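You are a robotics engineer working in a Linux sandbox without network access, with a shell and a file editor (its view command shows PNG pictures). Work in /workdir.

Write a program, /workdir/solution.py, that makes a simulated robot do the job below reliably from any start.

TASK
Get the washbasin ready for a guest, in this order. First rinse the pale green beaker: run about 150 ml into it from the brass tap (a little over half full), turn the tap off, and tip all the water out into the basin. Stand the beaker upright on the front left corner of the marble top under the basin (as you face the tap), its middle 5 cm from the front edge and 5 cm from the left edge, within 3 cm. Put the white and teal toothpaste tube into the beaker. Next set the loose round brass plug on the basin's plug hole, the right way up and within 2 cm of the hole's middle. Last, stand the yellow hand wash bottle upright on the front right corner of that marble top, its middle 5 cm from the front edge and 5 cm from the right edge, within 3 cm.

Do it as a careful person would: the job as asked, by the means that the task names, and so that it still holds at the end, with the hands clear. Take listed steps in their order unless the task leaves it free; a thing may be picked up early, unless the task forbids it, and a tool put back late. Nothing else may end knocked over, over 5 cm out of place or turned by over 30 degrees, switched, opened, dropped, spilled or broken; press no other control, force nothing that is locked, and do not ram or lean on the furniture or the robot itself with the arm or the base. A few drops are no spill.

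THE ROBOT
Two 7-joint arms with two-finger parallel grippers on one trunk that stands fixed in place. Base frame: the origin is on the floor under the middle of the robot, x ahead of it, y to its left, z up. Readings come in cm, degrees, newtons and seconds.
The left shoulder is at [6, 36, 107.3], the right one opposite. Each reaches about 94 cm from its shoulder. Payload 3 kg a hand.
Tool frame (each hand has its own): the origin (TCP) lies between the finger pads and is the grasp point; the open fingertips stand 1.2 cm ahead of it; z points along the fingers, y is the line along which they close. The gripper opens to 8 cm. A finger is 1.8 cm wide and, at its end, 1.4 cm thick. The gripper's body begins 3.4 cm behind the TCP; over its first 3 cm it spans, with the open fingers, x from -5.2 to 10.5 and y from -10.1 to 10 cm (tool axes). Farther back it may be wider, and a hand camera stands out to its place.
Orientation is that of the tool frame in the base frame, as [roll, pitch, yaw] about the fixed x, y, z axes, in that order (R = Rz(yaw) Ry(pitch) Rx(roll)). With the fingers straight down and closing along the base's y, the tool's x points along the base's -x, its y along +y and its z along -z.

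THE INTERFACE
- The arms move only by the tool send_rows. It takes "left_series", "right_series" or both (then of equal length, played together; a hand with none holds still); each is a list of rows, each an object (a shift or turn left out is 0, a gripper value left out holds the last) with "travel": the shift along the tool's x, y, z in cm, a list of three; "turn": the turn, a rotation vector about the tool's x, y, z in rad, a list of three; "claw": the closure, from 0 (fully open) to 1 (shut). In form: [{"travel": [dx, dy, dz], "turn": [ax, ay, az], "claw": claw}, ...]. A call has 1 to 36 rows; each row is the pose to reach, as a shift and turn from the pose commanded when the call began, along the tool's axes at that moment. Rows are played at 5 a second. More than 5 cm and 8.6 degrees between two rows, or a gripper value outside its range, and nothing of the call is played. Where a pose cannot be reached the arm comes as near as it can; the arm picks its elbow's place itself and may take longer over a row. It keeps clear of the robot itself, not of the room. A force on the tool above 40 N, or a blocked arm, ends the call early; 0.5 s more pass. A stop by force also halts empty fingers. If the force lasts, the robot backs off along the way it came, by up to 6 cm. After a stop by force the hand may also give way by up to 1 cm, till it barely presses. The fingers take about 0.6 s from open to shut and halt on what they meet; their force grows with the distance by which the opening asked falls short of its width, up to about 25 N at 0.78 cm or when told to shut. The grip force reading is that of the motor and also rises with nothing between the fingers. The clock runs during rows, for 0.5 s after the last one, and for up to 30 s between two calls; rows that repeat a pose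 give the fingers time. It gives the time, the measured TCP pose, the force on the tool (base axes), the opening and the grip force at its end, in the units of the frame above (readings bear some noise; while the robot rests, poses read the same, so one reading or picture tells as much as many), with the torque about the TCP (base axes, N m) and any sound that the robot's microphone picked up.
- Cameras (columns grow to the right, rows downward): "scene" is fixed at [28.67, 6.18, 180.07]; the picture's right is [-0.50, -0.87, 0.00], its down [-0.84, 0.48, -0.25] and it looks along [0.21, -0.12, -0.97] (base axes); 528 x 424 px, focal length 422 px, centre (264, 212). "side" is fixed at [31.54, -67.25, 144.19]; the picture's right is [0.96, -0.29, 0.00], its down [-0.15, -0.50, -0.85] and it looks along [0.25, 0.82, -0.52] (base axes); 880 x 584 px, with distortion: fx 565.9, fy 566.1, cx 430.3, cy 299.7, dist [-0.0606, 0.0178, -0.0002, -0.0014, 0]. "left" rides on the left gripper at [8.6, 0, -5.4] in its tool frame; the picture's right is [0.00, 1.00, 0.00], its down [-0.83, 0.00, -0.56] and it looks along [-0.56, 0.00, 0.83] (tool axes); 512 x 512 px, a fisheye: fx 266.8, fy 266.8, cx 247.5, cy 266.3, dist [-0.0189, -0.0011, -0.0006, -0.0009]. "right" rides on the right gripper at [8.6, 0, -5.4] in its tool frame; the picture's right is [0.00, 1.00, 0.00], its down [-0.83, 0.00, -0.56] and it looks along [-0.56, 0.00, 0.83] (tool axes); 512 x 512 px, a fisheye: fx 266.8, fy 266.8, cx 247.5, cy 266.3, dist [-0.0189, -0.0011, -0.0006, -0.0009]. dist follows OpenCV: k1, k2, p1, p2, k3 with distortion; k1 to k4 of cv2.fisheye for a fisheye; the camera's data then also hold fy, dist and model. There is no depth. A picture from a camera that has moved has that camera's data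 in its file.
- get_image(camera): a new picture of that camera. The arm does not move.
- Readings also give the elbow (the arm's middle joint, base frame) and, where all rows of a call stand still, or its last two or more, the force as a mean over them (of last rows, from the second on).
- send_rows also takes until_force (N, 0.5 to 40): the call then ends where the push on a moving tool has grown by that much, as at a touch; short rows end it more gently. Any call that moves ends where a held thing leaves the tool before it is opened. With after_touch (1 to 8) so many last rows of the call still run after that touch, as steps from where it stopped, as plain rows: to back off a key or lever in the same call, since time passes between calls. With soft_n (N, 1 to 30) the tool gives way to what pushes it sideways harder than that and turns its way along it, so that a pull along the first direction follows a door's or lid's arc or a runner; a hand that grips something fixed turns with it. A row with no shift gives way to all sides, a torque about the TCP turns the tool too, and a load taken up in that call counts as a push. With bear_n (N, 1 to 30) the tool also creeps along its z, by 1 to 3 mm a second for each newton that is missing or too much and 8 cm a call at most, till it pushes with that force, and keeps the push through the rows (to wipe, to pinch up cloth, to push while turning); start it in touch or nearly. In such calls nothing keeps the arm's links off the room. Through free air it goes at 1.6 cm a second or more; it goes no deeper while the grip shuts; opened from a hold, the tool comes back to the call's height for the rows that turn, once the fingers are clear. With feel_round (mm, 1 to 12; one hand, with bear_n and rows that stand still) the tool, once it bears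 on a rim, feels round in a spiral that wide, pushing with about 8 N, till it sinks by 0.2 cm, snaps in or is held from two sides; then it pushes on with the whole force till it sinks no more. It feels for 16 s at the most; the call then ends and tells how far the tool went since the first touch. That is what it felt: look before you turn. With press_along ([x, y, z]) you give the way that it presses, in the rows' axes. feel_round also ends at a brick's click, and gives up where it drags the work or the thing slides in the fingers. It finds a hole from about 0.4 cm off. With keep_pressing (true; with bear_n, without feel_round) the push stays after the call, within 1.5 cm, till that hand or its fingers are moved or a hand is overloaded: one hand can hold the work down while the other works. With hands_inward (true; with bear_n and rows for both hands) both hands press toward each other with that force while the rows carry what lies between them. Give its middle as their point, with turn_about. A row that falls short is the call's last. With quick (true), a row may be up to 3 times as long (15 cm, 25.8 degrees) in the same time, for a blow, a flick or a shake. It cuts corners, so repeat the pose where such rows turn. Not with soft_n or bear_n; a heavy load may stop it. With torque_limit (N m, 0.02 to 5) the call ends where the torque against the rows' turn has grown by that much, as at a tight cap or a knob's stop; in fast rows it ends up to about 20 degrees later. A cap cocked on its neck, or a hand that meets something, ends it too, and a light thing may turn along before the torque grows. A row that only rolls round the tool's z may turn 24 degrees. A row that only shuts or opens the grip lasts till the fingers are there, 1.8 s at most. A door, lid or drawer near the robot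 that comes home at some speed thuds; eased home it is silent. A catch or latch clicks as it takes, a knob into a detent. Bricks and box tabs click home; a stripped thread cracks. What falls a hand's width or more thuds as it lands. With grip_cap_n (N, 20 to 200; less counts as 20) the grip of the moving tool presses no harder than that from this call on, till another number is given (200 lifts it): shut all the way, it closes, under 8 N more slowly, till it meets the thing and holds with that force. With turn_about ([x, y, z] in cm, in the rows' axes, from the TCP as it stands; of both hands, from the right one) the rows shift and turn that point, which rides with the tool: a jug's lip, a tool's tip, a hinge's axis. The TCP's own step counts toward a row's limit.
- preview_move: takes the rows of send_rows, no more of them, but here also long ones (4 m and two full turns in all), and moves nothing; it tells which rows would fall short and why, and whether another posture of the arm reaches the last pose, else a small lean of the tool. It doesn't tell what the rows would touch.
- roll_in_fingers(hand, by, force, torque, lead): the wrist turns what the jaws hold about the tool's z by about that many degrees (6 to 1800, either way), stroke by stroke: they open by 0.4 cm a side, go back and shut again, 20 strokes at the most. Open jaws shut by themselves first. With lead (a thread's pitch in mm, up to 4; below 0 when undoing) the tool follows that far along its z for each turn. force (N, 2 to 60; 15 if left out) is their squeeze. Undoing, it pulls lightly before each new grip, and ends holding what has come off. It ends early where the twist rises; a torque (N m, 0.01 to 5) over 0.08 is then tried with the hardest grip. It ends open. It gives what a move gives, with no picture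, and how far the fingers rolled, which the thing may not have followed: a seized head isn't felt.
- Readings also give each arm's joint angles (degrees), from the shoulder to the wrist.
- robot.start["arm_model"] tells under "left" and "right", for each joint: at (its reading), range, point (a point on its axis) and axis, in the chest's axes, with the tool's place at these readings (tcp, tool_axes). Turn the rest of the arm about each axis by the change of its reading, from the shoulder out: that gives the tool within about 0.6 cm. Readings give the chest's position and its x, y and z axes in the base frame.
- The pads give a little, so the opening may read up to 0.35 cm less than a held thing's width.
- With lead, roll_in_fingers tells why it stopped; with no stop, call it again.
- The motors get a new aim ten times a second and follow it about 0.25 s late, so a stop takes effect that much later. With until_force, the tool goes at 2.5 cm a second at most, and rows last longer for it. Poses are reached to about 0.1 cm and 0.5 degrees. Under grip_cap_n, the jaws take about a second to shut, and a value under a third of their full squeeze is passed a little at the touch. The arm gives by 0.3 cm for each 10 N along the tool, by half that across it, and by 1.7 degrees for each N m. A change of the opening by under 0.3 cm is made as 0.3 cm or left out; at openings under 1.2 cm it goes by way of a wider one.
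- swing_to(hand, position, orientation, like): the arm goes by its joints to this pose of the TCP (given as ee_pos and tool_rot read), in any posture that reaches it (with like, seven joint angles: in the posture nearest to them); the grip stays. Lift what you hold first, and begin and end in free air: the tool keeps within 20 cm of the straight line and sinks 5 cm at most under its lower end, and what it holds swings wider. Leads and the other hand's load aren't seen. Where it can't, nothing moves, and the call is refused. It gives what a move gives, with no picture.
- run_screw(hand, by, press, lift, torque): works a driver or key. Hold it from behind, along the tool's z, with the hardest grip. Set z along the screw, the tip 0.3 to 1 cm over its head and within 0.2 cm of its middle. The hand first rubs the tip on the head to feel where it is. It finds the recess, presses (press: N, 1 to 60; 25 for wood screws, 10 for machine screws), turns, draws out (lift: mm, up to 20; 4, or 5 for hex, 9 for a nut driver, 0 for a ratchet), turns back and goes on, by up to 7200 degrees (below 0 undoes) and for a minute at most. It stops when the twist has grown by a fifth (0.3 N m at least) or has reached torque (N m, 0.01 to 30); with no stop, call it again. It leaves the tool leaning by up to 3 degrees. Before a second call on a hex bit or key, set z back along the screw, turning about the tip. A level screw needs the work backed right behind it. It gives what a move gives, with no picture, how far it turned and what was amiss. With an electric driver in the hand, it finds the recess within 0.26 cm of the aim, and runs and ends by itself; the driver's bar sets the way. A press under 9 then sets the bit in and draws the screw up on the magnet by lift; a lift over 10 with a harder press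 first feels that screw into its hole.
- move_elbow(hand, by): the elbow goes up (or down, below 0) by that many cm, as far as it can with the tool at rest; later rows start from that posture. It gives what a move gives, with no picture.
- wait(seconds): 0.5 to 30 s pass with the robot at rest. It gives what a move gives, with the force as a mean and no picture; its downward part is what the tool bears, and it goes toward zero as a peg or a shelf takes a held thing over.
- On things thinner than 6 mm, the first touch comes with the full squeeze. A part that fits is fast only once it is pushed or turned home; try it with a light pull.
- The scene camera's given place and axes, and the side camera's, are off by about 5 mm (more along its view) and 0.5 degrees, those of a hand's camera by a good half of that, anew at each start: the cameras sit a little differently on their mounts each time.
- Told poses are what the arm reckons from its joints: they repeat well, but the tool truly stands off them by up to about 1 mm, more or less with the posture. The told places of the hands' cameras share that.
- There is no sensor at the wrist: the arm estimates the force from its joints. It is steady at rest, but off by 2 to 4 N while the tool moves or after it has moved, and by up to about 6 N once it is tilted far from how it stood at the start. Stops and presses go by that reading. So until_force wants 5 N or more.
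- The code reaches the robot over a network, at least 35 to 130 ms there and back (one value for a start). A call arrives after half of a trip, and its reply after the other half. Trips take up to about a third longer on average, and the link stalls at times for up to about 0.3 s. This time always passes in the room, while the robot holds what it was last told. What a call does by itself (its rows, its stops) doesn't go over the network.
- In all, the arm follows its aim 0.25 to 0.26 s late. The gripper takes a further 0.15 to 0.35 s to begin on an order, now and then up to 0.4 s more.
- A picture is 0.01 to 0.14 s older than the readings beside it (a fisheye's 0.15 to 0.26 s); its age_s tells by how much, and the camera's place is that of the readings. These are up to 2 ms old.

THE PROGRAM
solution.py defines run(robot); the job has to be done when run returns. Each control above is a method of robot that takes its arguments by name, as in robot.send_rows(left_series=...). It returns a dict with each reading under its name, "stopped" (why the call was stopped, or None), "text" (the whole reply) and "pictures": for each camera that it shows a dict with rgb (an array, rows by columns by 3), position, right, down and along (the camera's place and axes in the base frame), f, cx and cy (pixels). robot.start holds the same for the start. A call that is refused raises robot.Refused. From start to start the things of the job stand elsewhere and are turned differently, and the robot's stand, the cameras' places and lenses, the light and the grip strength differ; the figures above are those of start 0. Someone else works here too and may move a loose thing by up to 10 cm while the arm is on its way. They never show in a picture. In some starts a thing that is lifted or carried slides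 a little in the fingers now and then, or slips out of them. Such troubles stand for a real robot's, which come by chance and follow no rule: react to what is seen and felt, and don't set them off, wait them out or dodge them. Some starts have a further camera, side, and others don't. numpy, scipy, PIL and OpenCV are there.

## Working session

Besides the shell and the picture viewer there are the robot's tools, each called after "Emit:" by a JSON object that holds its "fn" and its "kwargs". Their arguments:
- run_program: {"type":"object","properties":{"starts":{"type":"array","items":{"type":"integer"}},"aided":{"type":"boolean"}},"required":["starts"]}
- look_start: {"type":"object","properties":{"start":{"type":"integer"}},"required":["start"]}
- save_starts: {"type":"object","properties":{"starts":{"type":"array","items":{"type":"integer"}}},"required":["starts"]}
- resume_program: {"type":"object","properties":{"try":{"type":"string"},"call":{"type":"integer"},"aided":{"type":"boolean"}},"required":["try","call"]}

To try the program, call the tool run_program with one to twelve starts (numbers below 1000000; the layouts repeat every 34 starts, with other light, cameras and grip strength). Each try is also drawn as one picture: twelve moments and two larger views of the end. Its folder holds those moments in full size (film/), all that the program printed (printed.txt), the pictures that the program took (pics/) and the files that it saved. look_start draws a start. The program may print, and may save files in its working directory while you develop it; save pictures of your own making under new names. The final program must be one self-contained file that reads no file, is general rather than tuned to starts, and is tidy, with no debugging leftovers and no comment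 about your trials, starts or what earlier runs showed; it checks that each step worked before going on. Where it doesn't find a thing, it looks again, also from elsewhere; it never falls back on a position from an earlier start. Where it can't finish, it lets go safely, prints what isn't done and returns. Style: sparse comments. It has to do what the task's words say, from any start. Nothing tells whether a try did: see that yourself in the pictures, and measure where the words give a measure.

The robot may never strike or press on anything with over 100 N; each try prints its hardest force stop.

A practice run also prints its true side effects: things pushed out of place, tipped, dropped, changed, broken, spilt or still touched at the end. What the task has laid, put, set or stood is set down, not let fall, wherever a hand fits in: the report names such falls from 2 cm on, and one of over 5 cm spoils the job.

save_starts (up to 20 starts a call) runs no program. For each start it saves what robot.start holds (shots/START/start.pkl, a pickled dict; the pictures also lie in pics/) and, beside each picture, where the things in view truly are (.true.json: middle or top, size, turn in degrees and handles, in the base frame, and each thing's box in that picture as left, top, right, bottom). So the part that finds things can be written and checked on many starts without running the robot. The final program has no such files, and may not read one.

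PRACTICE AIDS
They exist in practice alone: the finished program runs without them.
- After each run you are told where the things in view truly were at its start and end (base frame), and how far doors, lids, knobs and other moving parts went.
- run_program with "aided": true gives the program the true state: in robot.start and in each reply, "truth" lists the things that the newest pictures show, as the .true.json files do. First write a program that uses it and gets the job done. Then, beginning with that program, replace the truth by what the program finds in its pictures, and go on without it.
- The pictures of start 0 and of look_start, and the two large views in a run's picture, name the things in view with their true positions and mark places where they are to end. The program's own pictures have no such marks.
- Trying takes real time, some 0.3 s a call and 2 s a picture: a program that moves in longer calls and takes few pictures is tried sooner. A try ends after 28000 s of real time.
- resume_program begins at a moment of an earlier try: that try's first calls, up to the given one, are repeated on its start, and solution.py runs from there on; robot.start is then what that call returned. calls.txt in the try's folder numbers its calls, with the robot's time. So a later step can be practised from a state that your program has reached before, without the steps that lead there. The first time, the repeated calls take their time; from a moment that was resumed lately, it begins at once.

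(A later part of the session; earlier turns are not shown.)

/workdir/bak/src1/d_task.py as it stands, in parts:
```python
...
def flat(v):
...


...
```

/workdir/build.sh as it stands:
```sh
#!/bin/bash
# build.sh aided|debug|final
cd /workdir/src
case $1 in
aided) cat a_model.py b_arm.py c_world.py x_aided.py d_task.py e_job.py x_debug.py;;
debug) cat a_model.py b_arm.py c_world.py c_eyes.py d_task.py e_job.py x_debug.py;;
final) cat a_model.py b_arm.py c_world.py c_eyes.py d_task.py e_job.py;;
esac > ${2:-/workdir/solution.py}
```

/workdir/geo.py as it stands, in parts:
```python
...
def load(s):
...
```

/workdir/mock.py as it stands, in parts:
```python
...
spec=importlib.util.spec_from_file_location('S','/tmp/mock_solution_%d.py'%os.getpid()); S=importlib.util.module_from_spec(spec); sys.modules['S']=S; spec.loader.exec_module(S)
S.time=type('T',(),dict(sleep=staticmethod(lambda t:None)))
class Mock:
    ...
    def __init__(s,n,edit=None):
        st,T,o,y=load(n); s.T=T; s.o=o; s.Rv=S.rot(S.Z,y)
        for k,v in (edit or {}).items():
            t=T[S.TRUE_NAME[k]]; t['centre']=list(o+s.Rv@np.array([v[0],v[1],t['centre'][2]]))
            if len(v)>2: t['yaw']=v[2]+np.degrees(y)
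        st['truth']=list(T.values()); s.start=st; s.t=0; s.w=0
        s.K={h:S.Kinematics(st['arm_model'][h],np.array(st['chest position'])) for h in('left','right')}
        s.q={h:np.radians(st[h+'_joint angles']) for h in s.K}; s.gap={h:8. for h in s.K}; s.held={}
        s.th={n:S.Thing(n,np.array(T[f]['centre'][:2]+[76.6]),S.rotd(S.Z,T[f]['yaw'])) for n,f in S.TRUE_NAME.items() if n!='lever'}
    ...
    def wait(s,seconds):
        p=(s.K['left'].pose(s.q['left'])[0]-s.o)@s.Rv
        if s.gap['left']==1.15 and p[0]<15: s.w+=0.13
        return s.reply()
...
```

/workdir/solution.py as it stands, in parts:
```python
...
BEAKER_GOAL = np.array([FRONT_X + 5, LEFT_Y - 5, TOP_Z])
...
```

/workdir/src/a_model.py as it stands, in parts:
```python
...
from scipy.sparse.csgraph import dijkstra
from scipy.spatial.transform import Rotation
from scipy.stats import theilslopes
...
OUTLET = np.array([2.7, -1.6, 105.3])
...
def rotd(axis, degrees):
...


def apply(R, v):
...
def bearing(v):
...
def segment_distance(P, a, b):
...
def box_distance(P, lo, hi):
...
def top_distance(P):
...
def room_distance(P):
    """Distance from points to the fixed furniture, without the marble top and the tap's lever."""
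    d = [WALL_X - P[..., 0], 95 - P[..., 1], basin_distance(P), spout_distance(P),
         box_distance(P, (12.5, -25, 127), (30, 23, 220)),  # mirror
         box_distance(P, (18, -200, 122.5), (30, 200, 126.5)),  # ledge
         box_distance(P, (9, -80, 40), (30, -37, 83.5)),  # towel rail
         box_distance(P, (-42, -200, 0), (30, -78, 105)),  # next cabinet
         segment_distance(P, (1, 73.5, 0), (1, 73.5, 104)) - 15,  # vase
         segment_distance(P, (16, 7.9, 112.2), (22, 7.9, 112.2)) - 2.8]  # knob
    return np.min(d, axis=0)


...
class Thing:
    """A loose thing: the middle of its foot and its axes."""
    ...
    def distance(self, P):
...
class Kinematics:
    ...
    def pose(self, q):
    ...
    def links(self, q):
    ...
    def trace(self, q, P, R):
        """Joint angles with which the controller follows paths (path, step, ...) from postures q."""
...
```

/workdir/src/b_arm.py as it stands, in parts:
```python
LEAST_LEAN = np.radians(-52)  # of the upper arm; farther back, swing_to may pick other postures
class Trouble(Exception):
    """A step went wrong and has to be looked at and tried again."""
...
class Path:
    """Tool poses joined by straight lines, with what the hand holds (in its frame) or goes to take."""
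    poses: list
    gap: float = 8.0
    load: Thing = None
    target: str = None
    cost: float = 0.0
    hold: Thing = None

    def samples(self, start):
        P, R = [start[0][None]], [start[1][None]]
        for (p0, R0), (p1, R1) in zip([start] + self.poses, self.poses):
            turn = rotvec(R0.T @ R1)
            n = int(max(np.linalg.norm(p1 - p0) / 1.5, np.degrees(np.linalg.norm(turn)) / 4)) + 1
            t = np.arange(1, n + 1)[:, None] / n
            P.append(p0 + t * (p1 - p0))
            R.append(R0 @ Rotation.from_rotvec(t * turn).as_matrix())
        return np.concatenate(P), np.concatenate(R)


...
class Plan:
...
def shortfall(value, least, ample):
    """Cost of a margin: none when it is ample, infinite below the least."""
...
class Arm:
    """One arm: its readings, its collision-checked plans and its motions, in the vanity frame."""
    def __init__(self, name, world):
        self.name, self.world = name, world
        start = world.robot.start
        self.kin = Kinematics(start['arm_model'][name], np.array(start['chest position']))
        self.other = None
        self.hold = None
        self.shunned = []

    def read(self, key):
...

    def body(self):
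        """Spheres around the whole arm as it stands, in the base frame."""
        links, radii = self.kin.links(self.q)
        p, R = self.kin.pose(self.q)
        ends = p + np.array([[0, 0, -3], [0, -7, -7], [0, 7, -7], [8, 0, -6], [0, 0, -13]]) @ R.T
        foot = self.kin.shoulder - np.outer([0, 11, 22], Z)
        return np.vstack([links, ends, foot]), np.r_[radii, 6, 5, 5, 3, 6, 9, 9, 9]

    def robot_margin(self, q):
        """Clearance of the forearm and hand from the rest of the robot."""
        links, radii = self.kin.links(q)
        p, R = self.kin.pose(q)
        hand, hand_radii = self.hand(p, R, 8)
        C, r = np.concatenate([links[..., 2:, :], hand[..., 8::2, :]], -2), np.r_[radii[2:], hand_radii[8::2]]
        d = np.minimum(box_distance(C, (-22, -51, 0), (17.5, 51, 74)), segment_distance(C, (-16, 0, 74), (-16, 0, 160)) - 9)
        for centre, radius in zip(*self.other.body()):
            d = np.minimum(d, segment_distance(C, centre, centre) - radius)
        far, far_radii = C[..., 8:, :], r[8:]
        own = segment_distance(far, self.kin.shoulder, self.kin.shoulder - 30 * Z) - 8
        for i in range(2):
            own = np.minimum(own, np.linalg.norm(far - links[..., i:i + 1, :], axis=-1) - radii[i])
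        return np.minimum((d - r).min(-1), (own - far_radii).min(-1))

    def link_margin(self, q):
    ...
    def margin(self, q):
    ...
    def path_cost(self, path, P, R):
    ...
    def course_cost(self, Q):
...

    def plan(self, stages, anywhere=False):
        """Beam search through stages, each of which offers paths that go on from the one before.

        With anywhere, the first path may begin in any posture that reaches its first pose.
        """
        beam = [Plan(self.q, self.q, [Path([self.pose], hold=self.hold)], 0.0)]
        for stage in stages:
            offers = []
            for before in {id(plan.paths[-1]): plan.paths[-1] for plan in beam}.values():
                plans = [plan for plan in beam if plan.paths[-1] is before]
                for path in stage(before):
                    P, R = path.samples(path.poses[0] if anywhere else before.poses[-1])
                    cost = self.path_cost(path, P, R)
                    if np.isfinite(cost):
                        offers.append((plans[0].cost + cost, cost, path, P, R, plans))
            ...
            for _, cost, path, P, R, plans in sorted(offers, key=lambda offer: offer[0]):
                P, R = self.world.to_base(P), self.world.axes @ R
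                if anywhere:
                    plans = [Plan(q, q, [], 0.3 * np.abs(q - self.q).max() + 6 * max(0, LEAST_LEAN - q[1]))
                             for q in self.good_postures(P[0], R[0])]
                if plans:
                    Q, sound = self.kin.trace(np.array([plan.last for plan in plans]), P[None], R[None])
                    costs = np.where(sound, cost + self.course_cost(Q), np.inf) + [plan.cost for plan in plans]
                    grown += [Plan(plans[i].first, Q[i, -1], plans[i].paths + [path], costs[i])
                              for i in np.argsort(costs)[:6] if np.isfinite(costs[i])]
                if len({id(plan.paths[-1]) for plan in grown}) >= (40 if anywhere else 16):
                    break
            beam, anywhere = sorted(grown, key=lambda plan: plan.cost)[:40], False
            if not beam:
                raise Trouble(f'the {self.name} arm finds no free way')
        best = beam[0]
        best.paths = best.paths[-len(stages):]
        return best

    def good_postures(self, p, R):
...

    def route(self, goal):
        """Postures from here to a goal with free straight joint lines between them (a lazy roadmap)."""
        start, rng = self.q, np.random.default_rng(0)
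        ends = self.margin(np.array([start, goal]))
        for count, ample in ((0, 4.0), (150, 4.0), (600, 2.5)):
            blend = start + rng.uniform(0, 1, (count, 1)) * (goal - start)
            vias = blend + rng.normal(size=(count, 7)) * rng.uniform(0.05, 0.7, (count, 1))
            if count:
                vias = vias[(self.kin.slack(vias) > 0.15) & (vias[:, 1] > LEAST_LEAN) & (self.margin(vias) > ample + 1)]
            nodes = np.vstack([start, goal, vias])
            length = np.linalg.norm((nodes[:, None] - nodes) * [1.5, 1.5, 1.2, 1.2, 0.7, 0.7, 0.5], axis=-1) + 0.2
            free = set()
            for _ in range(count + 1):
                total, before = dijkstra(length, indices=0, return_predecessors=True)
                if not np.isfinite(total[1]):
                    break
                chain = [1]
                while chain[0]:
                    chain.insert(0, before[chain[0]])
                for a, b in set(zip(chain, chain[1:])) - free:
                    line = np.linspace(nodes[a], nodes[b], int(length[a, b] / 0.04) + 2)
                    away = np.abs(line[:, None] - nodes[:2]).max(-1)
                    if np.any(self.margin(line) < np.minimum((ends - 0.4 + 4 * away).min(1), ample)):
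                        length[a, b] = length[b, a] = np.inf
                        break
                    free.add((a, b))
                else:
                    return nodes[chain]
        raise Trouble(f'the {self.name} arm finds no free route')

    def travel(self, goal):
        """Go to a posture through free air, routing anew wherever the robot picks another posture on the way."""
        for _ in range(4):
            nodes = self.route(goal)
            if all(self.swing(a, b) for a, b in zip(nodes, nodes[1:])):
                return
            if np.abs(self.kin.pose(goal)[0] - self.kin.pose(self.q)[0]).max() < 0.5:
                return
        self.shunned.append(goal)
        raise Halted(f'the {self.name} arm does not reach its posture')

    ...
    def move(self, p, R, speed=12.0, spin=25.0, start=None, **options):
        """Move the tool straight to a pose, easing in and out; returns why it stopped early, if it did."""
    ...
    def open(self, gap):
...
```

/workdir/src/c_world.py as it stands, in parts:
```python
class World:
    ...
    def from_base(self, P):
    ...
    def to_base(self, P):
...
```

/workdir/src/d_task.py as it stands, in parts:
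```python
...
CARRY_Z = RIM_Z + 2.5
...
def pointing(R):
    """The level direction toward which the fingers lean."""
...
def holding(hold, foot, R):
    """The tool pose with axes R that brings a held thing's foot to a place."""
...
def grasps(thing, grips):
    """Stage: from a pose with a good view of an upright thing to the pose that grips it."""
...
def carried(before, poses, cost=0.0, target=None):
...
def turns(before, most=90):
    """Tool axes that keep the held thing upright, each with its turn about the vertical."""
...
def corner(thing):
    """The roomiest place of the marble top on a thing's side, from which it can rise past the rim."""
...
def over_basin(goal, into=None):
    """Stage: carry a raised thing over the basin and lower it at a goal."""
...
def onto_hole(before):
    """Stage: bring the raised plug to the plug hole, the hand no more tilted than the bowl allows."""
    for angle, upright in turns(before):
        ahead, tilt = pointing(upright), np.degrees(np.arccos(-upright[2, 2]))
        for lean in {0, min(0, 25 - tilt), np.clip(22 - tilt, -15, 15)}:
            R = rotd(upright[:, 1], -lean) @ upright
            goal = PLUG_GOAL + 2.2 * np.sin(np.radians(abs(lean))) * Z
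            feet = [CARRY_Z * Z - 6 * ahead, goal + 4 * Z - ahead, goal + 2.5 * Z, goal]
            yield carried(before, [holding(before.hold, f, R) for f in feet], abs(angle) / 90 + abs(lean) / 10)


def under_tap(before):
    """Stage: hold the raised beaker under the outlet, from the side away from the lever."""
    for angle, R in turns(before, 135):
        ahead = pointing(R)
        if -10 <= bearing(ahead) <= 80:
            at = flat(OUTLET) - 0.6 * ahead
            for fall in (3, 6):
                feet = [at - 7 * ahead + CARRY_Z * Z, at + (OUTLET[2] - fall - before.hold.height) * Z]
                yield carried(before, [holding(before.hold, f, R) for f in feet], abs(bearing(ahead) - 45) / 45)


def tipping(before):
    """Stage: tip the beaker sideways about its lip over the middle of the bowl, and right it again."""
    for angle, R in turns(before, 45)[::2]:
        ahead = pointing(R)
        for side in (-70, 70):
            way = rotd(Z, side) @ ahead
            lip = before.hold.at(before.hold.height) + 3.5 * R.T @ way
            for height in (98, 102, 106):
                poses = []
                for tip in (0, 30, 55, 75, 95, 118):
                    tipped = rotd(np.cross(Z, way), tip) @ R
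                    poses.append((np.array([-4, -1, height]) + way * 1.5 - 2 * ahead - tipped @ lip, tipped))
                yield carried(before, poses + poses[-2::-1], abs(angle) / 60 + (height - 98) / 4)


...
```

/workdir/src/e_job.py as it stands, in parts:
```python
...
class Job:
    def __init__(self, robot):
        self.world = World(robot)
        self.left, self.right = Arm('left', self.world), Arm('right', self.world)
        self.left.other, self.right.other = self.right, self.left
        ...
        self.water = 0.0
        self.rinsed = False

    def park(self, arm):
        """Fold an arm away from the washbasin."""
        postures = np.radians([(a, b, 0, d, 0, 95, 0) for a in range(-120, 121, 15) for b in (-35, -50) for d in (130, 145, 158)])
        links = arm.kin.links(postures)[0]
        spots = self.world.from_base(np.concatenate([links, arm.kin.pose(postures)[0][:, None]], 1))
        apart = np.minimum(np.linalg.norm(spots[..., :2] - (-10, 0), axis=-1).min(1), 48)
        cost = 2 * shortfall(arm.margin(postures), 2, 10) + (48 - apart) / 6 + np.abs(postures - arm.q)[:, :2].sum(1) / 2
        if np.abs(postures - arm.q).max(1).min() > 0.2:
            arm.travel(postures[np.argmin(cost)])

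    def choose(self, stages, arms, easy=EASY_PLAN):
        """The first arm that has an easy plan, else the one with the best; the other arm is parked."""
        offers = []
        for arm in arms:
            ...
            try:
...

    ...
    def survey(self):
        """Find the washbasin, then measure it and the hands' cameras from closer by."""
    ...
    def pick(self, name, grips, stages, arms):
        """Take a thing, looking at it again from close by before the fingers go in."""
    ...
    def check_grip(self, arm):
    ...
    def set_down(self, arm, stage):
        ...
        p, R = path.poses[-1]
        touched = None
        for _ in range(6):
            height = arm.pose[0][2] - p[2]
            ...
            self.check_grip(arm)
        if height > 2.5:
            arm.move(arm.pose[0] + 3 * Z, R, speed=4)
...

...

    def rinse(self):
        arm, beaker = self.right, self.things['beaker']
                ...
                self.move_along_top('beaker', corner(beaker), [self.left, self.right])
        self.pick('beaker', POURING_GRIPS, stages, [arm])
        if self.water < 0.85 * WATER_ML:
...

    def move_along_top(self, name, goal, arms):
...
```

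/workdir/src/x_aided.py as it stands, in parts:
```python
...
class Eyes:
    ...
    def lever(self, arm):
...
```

```bash
cd /workdir; python3 - <<'E'
p='src/e_job.py'; s=open(p).read()
a=s.index("        touched = None\n"); b=s.index("        if height > 2.5:")
s=s[:a]+'''        last, height = np.inf, arm.pose[0][2] - p[2]
        while height > 0.15 and last - height > 0.25:
            goal, speed = (1.5, 2.5) if height > 2.2 else (-0.3, 1.0)
            arm.move(p + goal * Z, R, speed=speed, until_force=6)
            self.check_grip(arm)
            last, height = height, arm.pose[0][2] - p[2]
'''+s[b:]
open(p,'w').write(s)
p='/workdir/mock.py'; s=open(p).read()
s=s.replace("s.w+=0.13","s.w+=0.13; s.t+=0.0")
s=s.replace("S.time=type('T',(),dict(sleep=staticmethod(lambda t:None)))","CUR=[]\ndef _sl(t): CUR[-1].t+=t\nS.time=type('T',(),dict(sleep=staticmethod(_sl)))")
s=s.replace("        st,T,o,y=load(n);","        CUR.append(s); st,T,o,y=load(n);")
open(p,'w').write(s)
E
(python3 mock.py 0 2 3 5 12 16 17 > v/m1.txt 2>&1 & python3 mock.py 18 24 26 28 30 33 29 > v/m2.txt 2>&1; wait); cat v/m1.txt v/m2.txt | cut -c1-330
```

```text
0  44s calls 152 r0.39 r0.84 l0.61 r4.39 r4.39 r3.79 r3.43 r3.12 l2.91 r2.55 r0.74 r0.86 r0.26 r0.24 r0.14 r8.13 r7.40 r7.35 r7.21 r2.26 r1.90 r0.88  
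2  48s calls 158 r0.42 r1.90 l2.37 r9.07 r9.07 r8.39 r5.69 r5.12 l13.79 r2.14 r0.23 r0.76 r0.34 r0.31 r0.21 r5.29 r4.52 r4.45 r4.31 r2.49 r2.29 r0.85  
3  41s calls 145 r0.40 r0.67 l0.57 r7.22 r7.22 r6.63 r4.75 r3.30 l3.24 r3.76 r1.94 r1.05 r0.33 r0.30 r0.19 r6.93 r5.95 r5.89 r5.02 r2.10 r1.85 r1.21  
5  47s calls 149 r0.43 r0.65 l0.59 r5.46 r5.46 r4.89 r3.33 r2.28 l4.15 r1.44 r0.66 r1.47 r0.74 r0.56 r0.28 r11.82 l8.51 l7.76 l6.39 l4.77 r3.24 r2.97 r1.94  
12  38s calls 149 r0.39 r0.84 l0.61 r8.42 r8.42 r7.72 r5.36 r3.37 l3.53 r2.13 r0.32 r0.67 r0.27 r0.24 r0.14 r5.96 r5.30 r5.27 r4.83 r5.08 r4.49 r2.33  
16  68s calls 52 r0.40 r0.80 l0.72 r15.86 r15.86 r15.15 r9.03 r6.18 l6.38 r6.20 r5.61 l6.38 r6.20 r5.61 l6.38 r6.20 r5.61 l6.38  ['Trouble: the left arm finds no free route', 'Trouble: the left arm finds no free route', 'Trouble: the left arm finds no free route', 'Trouble: the left arm finds no free route', 'Not done: rinse the
17  39s calls 134 r0.41 r0.82 l0.64 r5.78 r5.78 r5.19 r3.63 r2.15 l3.65 r1.39 r0.61 r0.75 r0.29 r0.27 r0.16 r5.98 r5.11 r5.06 r4.94 r1.37 r1.10 r0.72  
18  45s calls 143 r0.42 r0.77 l0.58 r9.98 r9.98 r9.26 r6.24 r3.62 l3.42 r2.42 r0.61 r1.15 r0.62 r0.59 r0.48 r9.15 r8.67 r8.59 r8.34 r1.06 r0.63 r0.61  
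24  39s calls 155 r0.41 r0.82 l0.63 f l2.54 l1.90 l0.70 r8.34 r7.78 r5.59 r3.42 l2.80 r2.56 r0.73 r0.82 r0.36 r0.33 r0.26 r5.96 r5.22 r5.15 r4.94 r1.40 r0.96 r0.91  
26  57s calls 190 r0.42 r1.90 l2.38 r17.38 l7.47 l6.50 l4.96 r17.21 r16.53 r12.33 r11.93 l11.29 r5.50 r0.66 r0.85 r0.36 r0.34 r0.28 r4.91 r4.51 r4.44 r4.30 r1.93 r1.23 r0.94  
28  45s calls 142 r0.41 r0.81 l0.96 r6.54 r6.54 r5.92 r4.08 r4.01 l9.64 r1.43 r0.15 r0.67 r0.22 r0.20 r0.12 r6.29 r5.48 r5.04 r4.48 r2.84 r2.13 r1.10  
30  68s calls 52 r0.40 r0.80 l0.72 r15.84 r15.84 r15.12 r8.99 r6.15 l6.41 r6.16 r5.59 l6.41 r6.16 r5.59 l6.41 r6.17 r5.58 l6.41  ['Trouble: the left arm finds no free route', 'Trouble: the left arm finds no free route', 'Trouble: the left arm finds no free route', 'Trouble: the left arm finds no free route', 'Not done: rinse the
33  41s calls 156 r0.44 r0.74 l1.08 r15.60 r15.60 r14.95 r7.49 r4.33 l11.71 r1.88 r0.39 r0.65 r0.24 r0.22 r0.13 r5.98 r5.13 r5.04 r4.83 r2.70 r2.52 r0.99  
29  49s calls 137 r0.46 r0.80 l0.59 r11.06 r11.06 r10.44 r5.61 r2.89 l4.24 r1.98 r1.21 r1.15 r0.70 r0.50 r0.16 r7.09 r6.86 r6.82 r5.96 r1.93 r1.34 r1.29  
```

```bash
cd /workdir; cat > dbg.py <<'E'
from mock import *
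def explain(arm,plan):
    q=plan.first; pose=plan.paths[0].poses[0] if np.abs(q-arm.q).max()>1e-6 else arm.pose
    print('total %.1f'%plan.cost, np.degrees(q).round().astype(int))
    for path in plan.paths:
        P,R=path.samples(pose); pose=path.poses[-1]
        Q,ok=arm.kin.trace(q[None],arm.world.to_base(P)[None],(arm.world.axes@R)[None]); Q=Q[0]; q=Q[-1]
        hand,r=arm.hand(P,R,path.gap); t=(path.target,path.load and path.load.name)
        sl=np.degrees(np.minimum(Q-arm.kin.limits[:,0],arm.kin.limits[:,1]-Q)).min(0)
        print('  head %4.0f tilt %3.0f own %.1f pc %.1f around %.1f top %.1f | slack %.0f(j%d) q4 %.0f link %.1f robot %.1f elbow %.0f cc %.1f'%(S.bearing(S.pointing(R[-1])),np.degrees(np.arccos(-R[-1][2,2])),path.cost,arm.path_cost(path,P,R),(arm.world.distance(hand,*t,top=False)-r).min(),(S.top_distance(hand)-r).min(),sl.min(),sl.argmin()+1,np.degrees(Q[:,3].min()),arm.link_margin(Q).min(),arm.robot_margin(Q).min(),arm.kin.links(Q)[0][:,3:5,2].mean(-1).min()-107.3,arm.course_cost(Q[None])[0]),np.degrees(q).round().astype(int))
@contextlib.contextmanager
def quiet():
    with contextlib.redirect_stdout(io.StringIO()): yield
def setup(n,edit=None):
    with quiet():
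        j=S.Job(Mock(n,edit)); j.survey(); j.park(j.left); j.park(j.right)
    return j
S.Arm.plan=S._plan0
E
cat > t6.py <<'E'
from dbg import *
j=setup(16)
with quiet():
    try: j.rinse()
    except S.Trouble as e: pass
print(np.degrees(j.left.q).round(),np.degrees(j.right.q).round(), j.left.margin(j.left.q), j.left.pose[0], j.right.pose[0])
pl=j.left.plan([S.lever_grasps],anywhere=True); explain(j.left,pl); print(j.left.margin(pl.first))
for ll in (-52,-60,-75):
    S.LEAST_LEAN=np.radians(ll)
    try: print(ll,np.degrees(j.left.route(pl.first)).round())
    except S.Trouble as e: print(ll,e)
print(j.left.kin.links(j.right.q)[0].shape, j.world.from_base(j.right.kin.links(j.right.q)[0]).round())
print(j.world.from_base(j.left.kin.links(pl.first)[0]).round())
E
python3 t6.py
```

```text
[ 90. -50.   0. 145.   0.  95.   0.] [   7.   57.   52.   79. -150.   19.  -70.] 5.935583451931951 [-48.46  29.02 116.91] [  1.5  -1.6 100.8]
total 6.4 [ 110   53 -108  148  142   26  -98]
  head  -41 tilt  55 own 0.0 pc 1.6 around 0.9 top 20.1 | slack 15(j5) q4 131 link 8.1 robot 2.3 elbow 19 cc 4.1 [ 88  33 -89 131 123  19 -84]
2.8280343966956796
-52 the left arm finds no free route
-60 the left arm finds no free route
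-75 the left arm finds no free route
(15, 3) [[-76.  -8. 112.]
 [-71. -12. 116.]
 [-64. -16. 119.]
 [-55. -21. 117.]
 [-54. -13. 124.]
 [-45. -18. 121.]
 [-38. -17. 120.]
 [-32. -16. 115.]
 [-29. -16. 108.]
 [-25. -15. 105.]
 [-19. -12. 104.]
 [-17. -10. 110.]
 [-19.  -5. 109.]
 [-22.  -2. 108.]
 [-16.  -2. 107.]]
[[-36.  44. 112.]
 [-42.  41. 117.]
 [-47.  37. 122.]
 [-47.  32. 132.]
 [-51.  27. 125.]
 [-41.  24. 129.]
 [-35.  21. 127.]
 [-28.  20. 126.]
 [-20.  19. 128.]
 [-15.  18. 128.]
 [-10.  17. 124.]
 [-13.  18. 118.]
 [-11.  23. 117.]
 [-11.  27. 118.]
 [ -7.  24. 116.]]
```

```bash
cd /workdir; python3 - <<'E'
p='src/b_arm.py'; s=open(p).read()
a=s.index("    def route(self, goal):"); b=s.index("    def travel(self, goal):")
s=s[:a]+'''    def route(self, goal):
        """Postures from here to a goal with free straight joint lines between them (two random trees)."""
        ends, rng = np.array([self.q, goal]), np.random.default_rng(0)
        end_margins = self.margin(ends)
        low, high = self.kin.limits[:, 0] + 0.15, self.kin.limits[:, 1] - 0.15
        low[1] = LEAST_LEAN

        def span(a, b):
            return np.linalg.norm((a - b) * [1.5, 1.5, 1.2, 1.2, 0.7, 0.7, 0.5], axis=-1)

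        def advance(a, b):
            line = np.linspace(a, b, int(span(a, b) / 0.04) + 2)
            away = np.abs(line[:, None] - ends).max(-1)
            blocked = self.margin(line) < np.minimum((end_margins - 0.4 + 3 * away).min(1), ample)
            return line[max(0, np.argmax(blocked) - 3)] if blocked.any() else b

        def grow(tree, aim):
            chain = tree[np.argmin(span(np.array([chain[-1] for chain in tree]), aim))]
            tree.append(chain + [advance(chain[-1], aim)])
            return tree[-1]

        for ample, tries in ((4.0, 200), (2.5, 1500)):
            trees = [[ends[0]]], [[ends[1]]]
            for i in range(tries):
                aim = np.clip(ends[0] + rng.uniform() * (goal - ends[0]) + rng.normal(size=7) * rng.uniform(0.1, 1), low, high)
                one = grow(trees[i % 2], aim if i else goal)
                two = grow(trees[1 - i % 2], one[-1])
                if two[-1] is one[-1]:
                    chain = (one + two[-2::-1])[::1 - 2 * (i % 2)]
                    for _ in range(4 if i else 1):
                        nodes = [a + t * (b - a) for a, b in zip(chain, chain[1:]) for t in (0, 0.3, 0.6)] + chain[-1:]
                        chain = nodes[-1:]
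                        while len(nodes) > 1:
                            k = next((k for k, q in enumerate(nodes[:-2]) if advance(q, chain[-1]) is chain[-1]), len(nodes) - 2)
                            nodes = nodes[:k + 1]
                            chain.append(nodes[-1])
                    return chain if i else chain[::-1]
        self.shunned.append(goal)
        raise Trouble(f'the {self.name} arm finds no free route')

'''+s[b:]
open(p,'w').write(s)
E
sed -i '/dijkstra/d' src/a_model.py
cat > t6.py <<'E'
from dbg import *
j=setup(16)
with quiet():
    S.Job.fill=lambda s: 1/0
    try: j.rinse()
    except ZeroDivisionError as e: pass
for k in range(3):
  pl=j.left.plan([S.lever_grasps],anywhere=True); explain(j.left,pl); print(j.left.margin(pl.first))
  t=time.time()
  try: r=j.left.route(pl.first); print(np.degrees(r).round(), min(j.left.margin(np.linspace(a,b,30)).min() for a,b in zip(r,r[1:])))
  except S.Trouble as e: print(e)
  print(time.time()-t); j.left.shunned.append(pl.first)
E
python3 t6.py
```

```text
total 6.4 [ 110   53 -108  148  142   26  -98]
  head  -41 tilt  55 own 0.0 pc 1.6 around 0.9 top 20.1 | slack 15(j5) q4 131 link 8.1 robot 2.3 elbow 19 cc 4.1 [ 88  33 -89 131 123  19 -84]
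2.8280343966956796
[[  90.  -50.    0.  145.    0.   95.    0.]
 [  63.  -14. -116.  165.   74.  145. -122.]
 [ 110.   53. -108.  148.  142.   26.  -98.]] 2.7550342738393034
5.971960544586182
total 6.5 [-70 -53  72 148 142  26 -98]
  head  -41 tilt  55 own 0.0 pc 1.6 around 0.9 top 20.1 | slack 15(j5) q4 131 link 8.1 robot 2.3 elbow 19 cc 4.1 [-92 -33  91 131 123  19 -84]
2.8266204078301875
[[ 90. -50.   0. 145.   0.  95.   0.]
 [-43. -43.  41. 156.  96.  26. -40.]
 [-70. -53.  72. 148. 142.  26. -98.]] 2.8266204078301875
0.5870490074157715
total 7.0 [ 114   44 -111  147  147   21 -110]
  head  -41 tilt  55 own 0.0 pc 1.6 around 0.9 top 20.1 | slack 10(j5) q4 127 link 5.2 robot 2.4 elbow 23 cc 4.6 [  83   19  -82  127  130    9 -101]
2.8280200298524623
[[  90.  -50.    0.  145.    0.   95.    0.]
 [  59.  -47.  -39.  150.    6.   84.  -17.]
 [   2.  -10.  -41.  162.   38.   24.  -95.]
 [ 114.   44. -111.  147.  147.   21. -110.]] 2.6821522316119673
2.8178977966308594
```

```bash
cd /workdir; python3 - <<'E'
p='src/b_arm.py'; s=open(p).read()
a=s.index("        for ample, tries in ((4.0, 200)"); b=s.index("        self.shunned.append(goal)\n        raise Trouble(f'the {self.name} arm finds no free route')")
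s=s[:a]+'''        def shortened_backward(chain):
            nodes = [a + t * (b - a) for a, b in zip(chain, chain[1:]) for t in (0, 0.3, 0.6)]
            chain = chain[-1:]
            while nodes:
                k = next((k for k, q in enumerate(nodes[:-1]) if advance(q, chain[-1]) is chain[-1]), len(nodes) - 1)
                chain, nodes = chain + [nodes[k]], nodes[:k]
            return chain

        for ample, tries in ((4.0, 200), (2.5, 1500)):
            trees = [[ends[0]]], [[ends[1]]]
            for i in range(tries):
                aim = np.clip(ends[0] + rng.uniform() * (goal - ends[0]) + rng.normal(size=7) * rng.uniform(0.1, 1), low, high)
                one = grow(trees[i % 2], aim if i else goal)
                two = grow(trees[1 - i % 2], one[-1])
                if two[-1] is one[-1]:
                    chain = two + one[-2::-1] if i % 2 else one + two[-2::-1]
                    for _ in range(4 if i else 2):
                        chain = shortened_backward(chain)
                    return chain
'''+s[b:]
open(p,'w').write(s)
p='src/e_job.py'; s=open(p).read()
a=s.index("    def rinse(self):"); b=s.index("        self.pick('beaker', POURING_GRIPS")
s=s[:a]+'''    def pouring_cost(self, place, stages):
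        beaker = self.things['beaker']
        self.things['beaker'] = Thing('beaker', place)
        try:
            return self.choose([grasps(self.things['beaker'], POURING_GRIPS)] + stages, [self.right])[1].cost
        except Trouble:
            return np.inf
        finally:
            self.things['beaker'] = beaker

    def rinse(self):
        """The right hand holds the beaker; where it can hardly get at it, the beaker is first moved forward."""
        arm, beaker = self.right, self.things['beaker']
        stages = [raising, under_tap, tipping, over_basin(BEAKER_GOAL), letting_go]
        cost = 0 if arm.hold else self.pouring_cost(beaker.p, stages)
        if cost > 14:
            places = [rotd(Z, angle) @ corner(beaker) for angle in (0, 7)]
            costs = [self.pouring_cost(place, stages) + 2 * i for i, place in enumerate(places)]
            if min(costs) < cost - 4:
                self.move_along_top('beaker', places[np.argmin(costs)], [self.left, self.right])
'''+s[b:]
open(p,'w').write(s)
E
(python3 mock.py 16 26 1 6 > v/m1.txt 2>&1 & python3 mock.py 30 33 7 14 > v/m2.txt 2>&1; wait); cat v/m1.txt v/m2.txt | cut -c1-330
```

```text
16  77s calls 87 r0.40 r0.80 l0.72 r15.86 r8.48 r12.98 l8.47 l7.68 l4.78 r8.46 r7.79 r5.82 r5.13 l6.73 f f f f  ['Trouble: the right arm finds no free way', 'Trouble: the right arm finds no free way', 'Trouble: the right arm finds no free way', 'Trouble: the right arm finds no free way', 'Not done: rinse the beaker', 'Not done: 
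26  94s calls 173 r0.42 r1.90 l2.38 r17.38 r21.78 r15.61 r17.38 r16.32 r10.01 r7.96 f r8.83 r7.91 l12.62 r6.18 r3.35 r1.32 r0.36 r0.34 r0.28 r4.91 r4.51 r4.44 r4.30 r1.93 r1.23 r0.94  ['Trouble: the left arm finds no free way']
1  64s calls 155 r0.41 r0.82 l0.63 r35.29 r8.41 r6.66 l2.18 l1.51 l0.45 r8.35 r7.79 r5.60 r3.42 l2.80 r2.56 r0.73 r0.78 r0.29 r0.27 r0.16 r5.98 r5.10 r5.05 r4.94 r2.55 r2.05 r1.02  
6  63s calls 166 r0.42 r1.90 l2.36 r10.91 r10.91 r10.20 r7.10 r5.92 l13.26 r2.62 r0.40 r0.78 r0.34 r0.31 r0.21 r5.29 r4.52 r4.45 r4.32 r2.49 r2.29 r0.85  
30  77s calls 87 r0.40 r0.80 l0.72 r15.84 r8.47 r12.97 l8.47 l7.67 l4.79 r8.45 r7.77 r5.80 r5.12 l6.76 f f f f  ['Trouble: the right arm finds no free way', 'Trouble: the right arm finds no free way', 'Trouble: the right arm finds no free way', 'Trouble: the right arm finds no free way', 'Not done: rinse the beaker', 'Not done: 
33  71s calls 151 r0.44 r0.74 l1.08 r15.60 r11.86 r17.02 r15.60 r14.95 r7.49 r4.33 l11.71 r1.88 r0.39 r0.65 r0.24 r0.22 r0.13 r5.98 r5.13 r5.04 r4.83 r2.70 r2.52 r0.99  
7  51s calls 148 r0.39 r0.84 l0.61 r12.25 r12.25 r11.51 r7.10 r3.17 l2.96 r13.31 r11.24 r0.88 r0.26 r0.24 r0.14 r5.78 r5.17 r5.11 r4.77 r0.96 r0.79 r0.33  
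14  75s calls 165 r0.42 r1.90 l2.38 r17.88 r21.79 r15.63 r17.88 r17.18 r12.21 r11.55 l10.41 r5.52 r0.61 r0.85 r0.34 r0.32 r0.21 r6.26 r5.39 r5.37 r5.28 r2.77 r2.22 r1.48  
```

```bash
cd /workdir; python3 - <<'E'
p='src/b_arm.py'; s=open(p).read()
a=s.index("    def body(self):"); b=s.index("        far, far_radii")
s=s[:a]+'''    def body(self, q):
        """A few spheres around the whole arm, in the base frame."""
        links, radii = self.kin.links(q)
        p, R = self.kin.pose(q)
        ends = p[..., None, :] + apply(R[..., None, :, :], np.array([[0, 0, -3], [0, -7, -7], [0, 7, -7], [8, 0, -6], [0, 0, -13]]))
        foot = self.kin.shoulder - np.outer([0, 11, 22], Z) + 0 * links[..., :3, :]
        return np.concatenate([links, ends, foot], -2), np.r_[radii, 6, 5, 5, 3, 6, 9, 9, 9]

    def robot_margin(self, q, other_q=None):
        """Clearance of the forearm and hand from the rest of the robot."""
        links, radii = self.kin.links(q)
        p, R = self.kin.pose(q)
        hand, hand_radii = self.hand(p, R, 8)
        C, r = np.concatenate([links[..., 2:, :], hand[..., 8::2, :]], -2), np.r_[radii[2:], hand_radii[8::2]]
        d = np.minimum(box_distance(C, (-22, -51, 0), (17.5, 51, 74)), segment_distance(C, (-16, 0, 74), (-16, 0, 160)) - 9)
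        for centre, radius in zip(*self.other.body(self.other.q if other_q is None else other_q)):
            d = np.minimum(d, segment_distance(C, centre, centre) - radius)
'''+s[b:]
s=s.replace("""    hold: Thing = None

    def samples""","""    hold: Thing = None
    beside: tuple = ()  # postures that the other arm has to take while this one stays at the path's end

    def samples""")
s=s.replace("""                    grown += [Plan(plans[i].first""","""                    for q in path.beside:
                        costs += 2 * shortfall(self.robot_margin(Q[:, -1], q), 1.5, 7)
                    grown += [Plan(plans[i].first""")
s=s.replace("""        self.hold = None
        self.shunned""","""        self.hold = self.rest = None
        self.shunned""")
open(p,'w').write(s)
p='src/d_task.py'; s=open(p).read()
a=s.index("def under_tap(before):"); b=s.index("def tipping(before):")
s=s[:a]+'''def under_tap(lever_plan):
    """Stage: hold the raised beaker under the outlet, leaving room for the hand at the lever."""
    def stage(before):
        for angle, R in turns(before, 135):
            ahead = pointing(R)
            if -10 <= bearing(ahead) <= 80:
                at = flat(OUTLET) - 0.6 * ahead
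                for fall in (3, 6):
                    feet = [at - 7 * ahead + CARRY_Z * Z, at + (OUTLET[2] - fall - before.hold.height) * Z]
                    path = carried(before, [holding(before.hold, f, R) for f in feet], abs(bearing(ahead) - 45) / 45)
                    path.beside = lever_plan.first, lever_plan.last
                    yield path
    return stage


'''+s[b:]
open(p,'w').write(s)
p='src/e_job.py'; s=open(p).read()
a=s.index("    def park(self, arm):"); b=s.index("    def choose(")
s=s[:a]+'''    def park(self, arm):
        """Fold an arm away from the washbasin and from the other arm."""
        if arm.rest is None:
            postures = np.radians([(a, b, 0, d, 0, 95, 0) for a in range(-120, 121, 15) for b in (-35, -50) for d in (130, 145, 158)])
            spots = arm.body(postures)[0]
            apart = np.linalg.norm(self.world.from_base(spots)[..., :2] - (-10, 0), axis=-1).min(1)
            aside = (spots[..., 1] * np.sign(arm.kin.shoulder[1])).min(1)
            arm.rest = postures[np.argmin(2 * shortfall(arm.margin(postures), 2, 10) - np.minimum(apart, 48) / 6
                                          - np.minimum(aside, 25) / 8 + np.abs(postures - arm.q)[:, :2].sum(1) / 2)]
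        if np.abs(arm.rest - arm.q).max() > 0.3:
            arm.travel(arm.rest)

'''+s[b:]
s=s.replace("""        stages = [raising, under_tap, tipping, over_basin(BEAKER_GOAL), letting_go]
""","""        if not arm.hold:
            self.park(arm)
            self.lever_plan = self.left.plan([lever_grasps], anywhere=True)
        stages = [raising, under_tap(self.lever_plan), tipping, over_basin(BEAKER_GOAL), letting_go]
""")
s=s.replace("        self.rinsed = False\n","        self.rinsed = False\n        self.lever_plan = None\n")
open(p,'w').write(s)
E
cat > t6.py <<'E'
from dbg import *
for n in (5,29,3,1,0,18,2,33,28,16):
    j=setup(n); print(n,j.world.origin,[(np.degrees(a.rest).round().astype(int)[[0,1,3]].tolist(),a.margin(a.q).round(1).item(),a.pose[0].round()) for a in (j.left,j.right)])
E
python3 t6.py; (python3 mock.py 16 26 1 6 > v/m1.txt 2>&1 & python3 mock.py 28 33 7 14 > v/m2.txt 2>&1; wait); cat v/m1.txt v/m2.txt | cut -c1-330
```

```text
5 [55.4 -0.6  0. ] [([-45, -35, 145], 14.0, array([-30.,  56., 110.])), ([-45, -35, 145], 14.1, array([-30., -54., 110.]))]
29 [55.4  4.4  0. ] [([-45, -35, 145], 14.1, array([-30.,  51., 110.])), ([-30, -35, 145], 13.8, array([-26., -54., 110.]))]
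3 [60.4 -5.6  0. ] [([-30, -35, 130], 13.8, array([-26.,  58., 121.])), ([-60, -35, 130], 14.1, array([-38., -59., 121.]))]
1 [60.4  4.4  0. ] [([-45, -35, 145], 14.0, array([-35.,  51., 110.])), ([-30, -35, 130], 13.8, array([-26., -57., 121.]))]
0 [65.4 -0.6  0. ] [([-30, -35, 130], 13.8, array([-31.,  53., 121.])), ([-30, -35, 130], 13.8, array([-31., -52., 121.]))]
18 [70.4  4.4  0. ] [([-30, -35, 130], 13.8, array([-36.,  48., 121.])), ([-15, -35, 145], 14.6, array([-39., -47., 110.]))]
2 [53.7 10.5  0. ] [([-15, -50, 130], 4.7, array([  9.,  38., 129.])), ([-45, -35, 145], 14.0, array([-67., -26., 110.]))]
33 [53.7 17.5  0. ] [([-60, -50, 130], 7.6, array([  6.,  54., 129.])), ([-30, -35, 130], 13.8, array([-63., -36., 121.]))]
28 [60.8 17.5  0. ] [([-60, -50, 130], 7.6, array([  1.,  59., 129.])), ([-15, -35, 130], 14.8, array([-60., -27., 121.]))]
16 [60.8 24.6  0. ] [([-60, -35, 130], 5.6, array([  1.,  55., 121.])), ([0, -35, 130], 16.8, array([-58., -27., 121.]))]
16  60s calls 148 r0.40 r0.80 l0.73 l2.09 r23.28 f f r23.28 r22.62 r14.98 r12.22 l5.15 r6.37 r1.13 r0.74 r0.26 r0.24 r0.15 r6.11 r5.34 r5.14 r4.73 f l3.30 l2.69 l1.53  
/tmp/mock_solution_3229.py:1202: RuntimeWarning: invalid value encountered in arccos
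  print('  plan', self.name, 'cost %.2f' % p.cost, 't %.1f' % (_time.time() - t), [(round(bearing(np.cross(x.poses[-1][1][:, 1], Z))), round(np.degrees(np.arccos(-x.poses[-1][1][2, 2]))), round(float(x.cost), 1)) for x in p.paths])
Traceback (most recent call last):
  File "/workdir/mock.py", line 64, in <module>
    if a!='-v': trial(int(a),verbose=v)
                ~~~~~^^^^^^^^^^^^^^^^^^
  File "/workdir/mock.py", line 56, in trial
    try: S.run(Mock(n,edit))
         ~~~~~^^^^^^^^^^^^^^
  File "/tmp/mock_solution_3229.py", line 1209, in run
    if 'mock' in type(robot).__dict__: return _run0(robot)
                                              ~~~~~^^^^^^^
  File "/tmp/mock_solution_3229.py", line 1172, in run
    Job(robot).run()
    ~~~~~~~~~~~~~~^^
  File "/tmp/mock_solution_3229.py", line 1155, in run
    steps[0][1]()
    ~~~~~~~~~~~^^
  File "/tmp/mock_solution_3229.py", line 1110, in put_tube
    self.move_over_rim('tube', over_basin(self.things['beaker'].at(BEAKER_FLOOR), 'beaker'))
    ~~~~~~~~~~~~~~~~~~^^^^^^^^^^^^^^^^^^^^^^^^^^^^^^^^^^^^^^^^^^^^^^^^^^^^^^^^^^^^^^^^^^^^^^
  File "/tmp/mock_solution_3229.py", line 1101, in move_over_rim
    self.set_down(arm, stage)
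    ~~~~~~~~~~~~~^^^^^^^^^^^^
  File "/tmp/mock_solution_3229.py", line 980, in set_down
    path, away = arm.plan([stage, letting_go]).paths
                 ~~~~~~~~^^^^^^^^^^^^^^^^^^^^^
  File "/tmp/mock_solution_3229.py", line 1202, in _plan
    print('  plan', self.name, 'cost %.2f' % p.cost, 't %.1f' % (_time.time() - t), [(round(bearing(np.cross(x.poses[-1][1][:, 1], Z))), round(np.degrees(np.arccos(-x.poses[-1][1][2, 2]))), round(float(x.cost), 1)) for x in p.paths])
                                                                                                                                         ~~~~~^^^^^^^^^^^^^^^^^^^^^^^^^^^^^^^^^^^^^^^^^^^^^^
ValueError: cannot convert float NaN to integer
28  68s calls 20 r0.41 r0.81 l0.96 l2.36 f f f f l2.39 f f f f l2.39 f f f f l2.39 f f f f  ['Trouble: no arm finds a free way', 'Trouble: no arm finds a free way', 'Trouble: no arm finds a free way', 'Trouble: no arm finds a free way', 'Not done: rinse the beaker', 'Not done: stand the beaker on the front left corner', 'Not don
33  63s calls 161 r0.44 r0.74 l1.08 l2.76 f f r33.68 l11.36 r3.98 r3.48 r1.80 r33.68 r33.06 r28.95 r28.52 l4.54 r11.63 r2.02 r0.70 r0.24 r0.22 r0.13 r5.98 r5.13 r5.04 r4.83 r2.70 r2.52 r0.99  
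7  50s calls 136 r0.39 r0.84 l0.61 l1.84 r12.70 r12.70 r12.11 r7.70 r3.77 l2.96 r2.12 r0.28 r0.66 r0.27 r0.24 r0.14 r5.83 r5.17 r5.11 r4.77 r0.96 r0.79 r0.33  
14  72s calls 171 r0.42 r0.80 l1.02 l2.91 f f r17.28 l5.65 l4.86 l1.54 r17.25 r16.41 r10.53 r7.22 l5.78 r4.81 r1.89 r0.78 r0.30 r0.27 r0.18 r6.26 r5.39 r5.37 r5.28 r2.77 r2.22 r1.48  
```

```bash
cd /workdir; python3 - <<'E'
p='src/b_arm.py'; s=open(p).read()
a=s.index("    def body(self, q):"); b=s.index("        far, far_radii")
s=s[:a]+'''    def body(self, q):
        """A few spheres around the whole arm, in the base frame."""
        links, radii = self.kin.links(q)
        p, R = self.kin.pose(q)
        ends = p[..., None, :] + apply(R[..., None, :, :], np.array([[0, 0, -3], [0, -7, -7], [0, 7, -7], [8, 0, -6], [0, 0, -13]]))
        foot = self.kin.shoulder - np.outer([0, 11, 22], Z) + 0 * links[..., :3, :]
        return np.concatenate([links, ends, foot], -2), np.r_[radii, 6, 5, 5, 3, 6, 9, 9, 9]

    def limb(self, q):
        """Closer spheres around the arm from the elbow outward."""
        links, radii = self.kin.links(q)
        hand, hand_radii = self.hand(*self.kin.pose(q), 8)
        return np.concatenate([links[..., 2:, :], hand[..., 8::2, :]], -2), np.r_[radii[2:], hand_radii[8::2]]

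    def crowding(self, q, plans):
        """What the cheapest of some plans of the other arm costs while this one stands in postures q."""
        (C, r), (D, s) = self.body(q), self.other.limb(np.array([(plan.first, plan.last) for plan in plans]))
        gaps = cdist(C.reshape(-1, 3), D.reshape(-1, 3)).reshape(len(q), len(r), len(plans), 2, len(s)) - s
        gaps = (gaps.min((3, 4)) - r[:, None]).min(1)
        return (3 * shortfall(gaps, 1.3, 8) + [plan.cost - plans[0].cost for plan in plans]).min(1)

    def robot_margin(self, q):
        """Clearance of the forearm and hand from the rest of the robot."""
        (links, radii), (C, r) = self.kin.links(q), self.limb(q)
        d = np.minimum(box_distance(C, (-22, -51, 0), (17.5, 51, 74)), segment_distance(C, (-16, 0, 74), (-16, 0, 160)) - 9)
        for centre, radius in zip(*self.other.body(self.other.q)):
            d = np.minimum(d, segment_distance(C, centre, centre) - radius)
'''+s[b:]
s=s.replace("""    beside: tuple = ()  # postures that the other arm has to take while this one stays at the path's end""","""    beside: list = None  # plans of the other arm, one of which has to stay possible at the path's end""")
s=s.replace("""                    for q in path.beside:
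                        costs += 2 * shortfall(self.robot_margin(Q[:, -1], q), 1.5, 7)
""","""                    if path.beside:
                        costs += self.crowding(Q[:, -1], path.beside)
""")
s=s.replace('''    def plan(self, stages, anywhere=False):
        """Beam search''','''    def plan(self, stages, anywhere=False):
        best = self.plans(stages, anywhere)[0]
        best.paths = best.paths[-len(stages):]
        return best

    def plans(self, stages, anywhere=False):
        """Beam search''')
s=s.replace('''        best = beam[0]
        best.paths = best.paths[-len(stages):]
        return best
''','''        return beam
''')
open(p,'w').write(s)
p='src/d_task.py'; s=open(p).read()
s=s.replace("def under_tap(lever_plan):","def under_tap(lever_plans):").replace("path.beside = lever_plan.first, lever_plan.last","path.beside = lever_plans")
open(p,'w').write(s)
p='src/e_job.py'; s=open(p).read()
s=s.replace("self.lever_plan = self.left.plan(","self.lever_plans = self.left.plans(").replace("self.lever_plan)","self.lever_plans)").replace("self.lever_plan = None","self.lever_plans = None")
open(p,'w').write(s)
p='src/a_model.py'; s=open(p).read()
s=s.replace("from scipy.spatial.transform","from scipy.spatial.distance import cdist\nfrom scipy.spatial.transform")
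s=s.replace("(1, 73.5, 104)) - 15,  # vase","(1, 73.5, 116)) - 15,  # vase with twigs")
open(p,'w').write(s)
p='src/x_debug.py'; s=open(p).read()
s=s.replace("np.arccos(-x.poses[-1][1][2, 2])","np.arccos(np.clip(-x.poses[-1][1][2, 2],-1,1))")
open(p,'w').write(s)
p='src/d_task.py'; s=open(p).read()
s=s.replace("np.arccos(-upright[2, 2])","np.arccos(min(1, -upright[2, 2]))")
open(p,'w').write(s)
E
(python3 mock.py 16 26 1 6 > v/m1.txt 2>&1 & python3 mock.py 28 33 2 14 > v/m2.txt 2>&1; wait); cat v/m1.txt v/m2.txt | cut -c1-330
```

```text
16  80s calls 164 r0.40 r0.80 l0.70 r17.63 r10.60 r14.38 l8.73 l7.90 l2.32 r10.60 r9.92 r7.95 r7.85 l6.73 r1.49 r0.27 r0.78 r0.26 r0.24 r0.15 r6.11 r5.34 r5.14 r4.73 f l3.17 l2.69 l1.53  
26  78s calls 152 r0.42 r0.80 l1.11 r20.00 r28.09 r18.42 r20.00 r19.24 r12.88 r10.80 l4.47 r7.76 r4.42 r1.05 r0.36 r0.34 r0.28 r5.60 r4.51 r4.44 r4.30 r1.93 r1.23 r0.94  
1  67s calls 152 r0.41 r0.82 l0.61 r38.31 r8.89 r7.58 l2.18 l1.51 l0.45 r8.84 r8.25 r6.09 r3.91 l2.80 r2.56 r0.72 r0.81 r0.29 r0.27 r0.16 r5.98 r5.10 r5.05 r4.94 r2.55 r2.05 r1.02  
6  68s calls 145 r0.42 r0.80 l1.11 r17.17 r25.32 r18.42 r17.17 r16.48 r13.94 r13.01 l6.51 r4.45 r0.46 r0.67 r0.30 r0.27 r0.18 r5.29 r4.52 r4.45 r4.32 r2.49 r2.29 r0.85  
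28  63s calls 132 r0.41 r0.81 l0.92 r11.90 r11.90 r11.28 r9.44 r9.38 l4.95 r2.53 r0.15 r0.67 r0.22 r0.20 r0.12 r6.29 r5.48 r5.04 r4.48 r2.84 r2.13 r1.10  
33  134s calls 55 r0.44 r0.72 l0.99 r21.51 r18.99 r26.97 r21.51 r20.86 r13.40 r10.24 l5.87 f f f TROUBLE the left arm finds no free route ['Trouble: the left arm finds no free route', 'Trouble: the right arm finds no free way', 'Trouble: the right arm finds no free way', 'Trouble: the right arm finds no free way']
2  66s calls 145 r0.42 r0.80 l1.11 r15.15 r28.06 r18.41 r15.15 r14.46 r11.77 r11.24 l6.70 r3.61 r0.23 r0.72 r0.30 r0.27 r0.18 r5.29 r4.52 r4.45 r4.31 r2.49 r2.29 r0.85  
14  65s calls 152 r0.42 r0.80 l1.11 r24.20 r28.09 r18.43 r24.20 r23.50 r18.54 r17.70 l10.41 r5.47 r0.66 r0.77 r0.30 r0.27 r0.18 r6.26 r5.39 r5.37 r5.28 r2.77 r2.22 r1.48  
```

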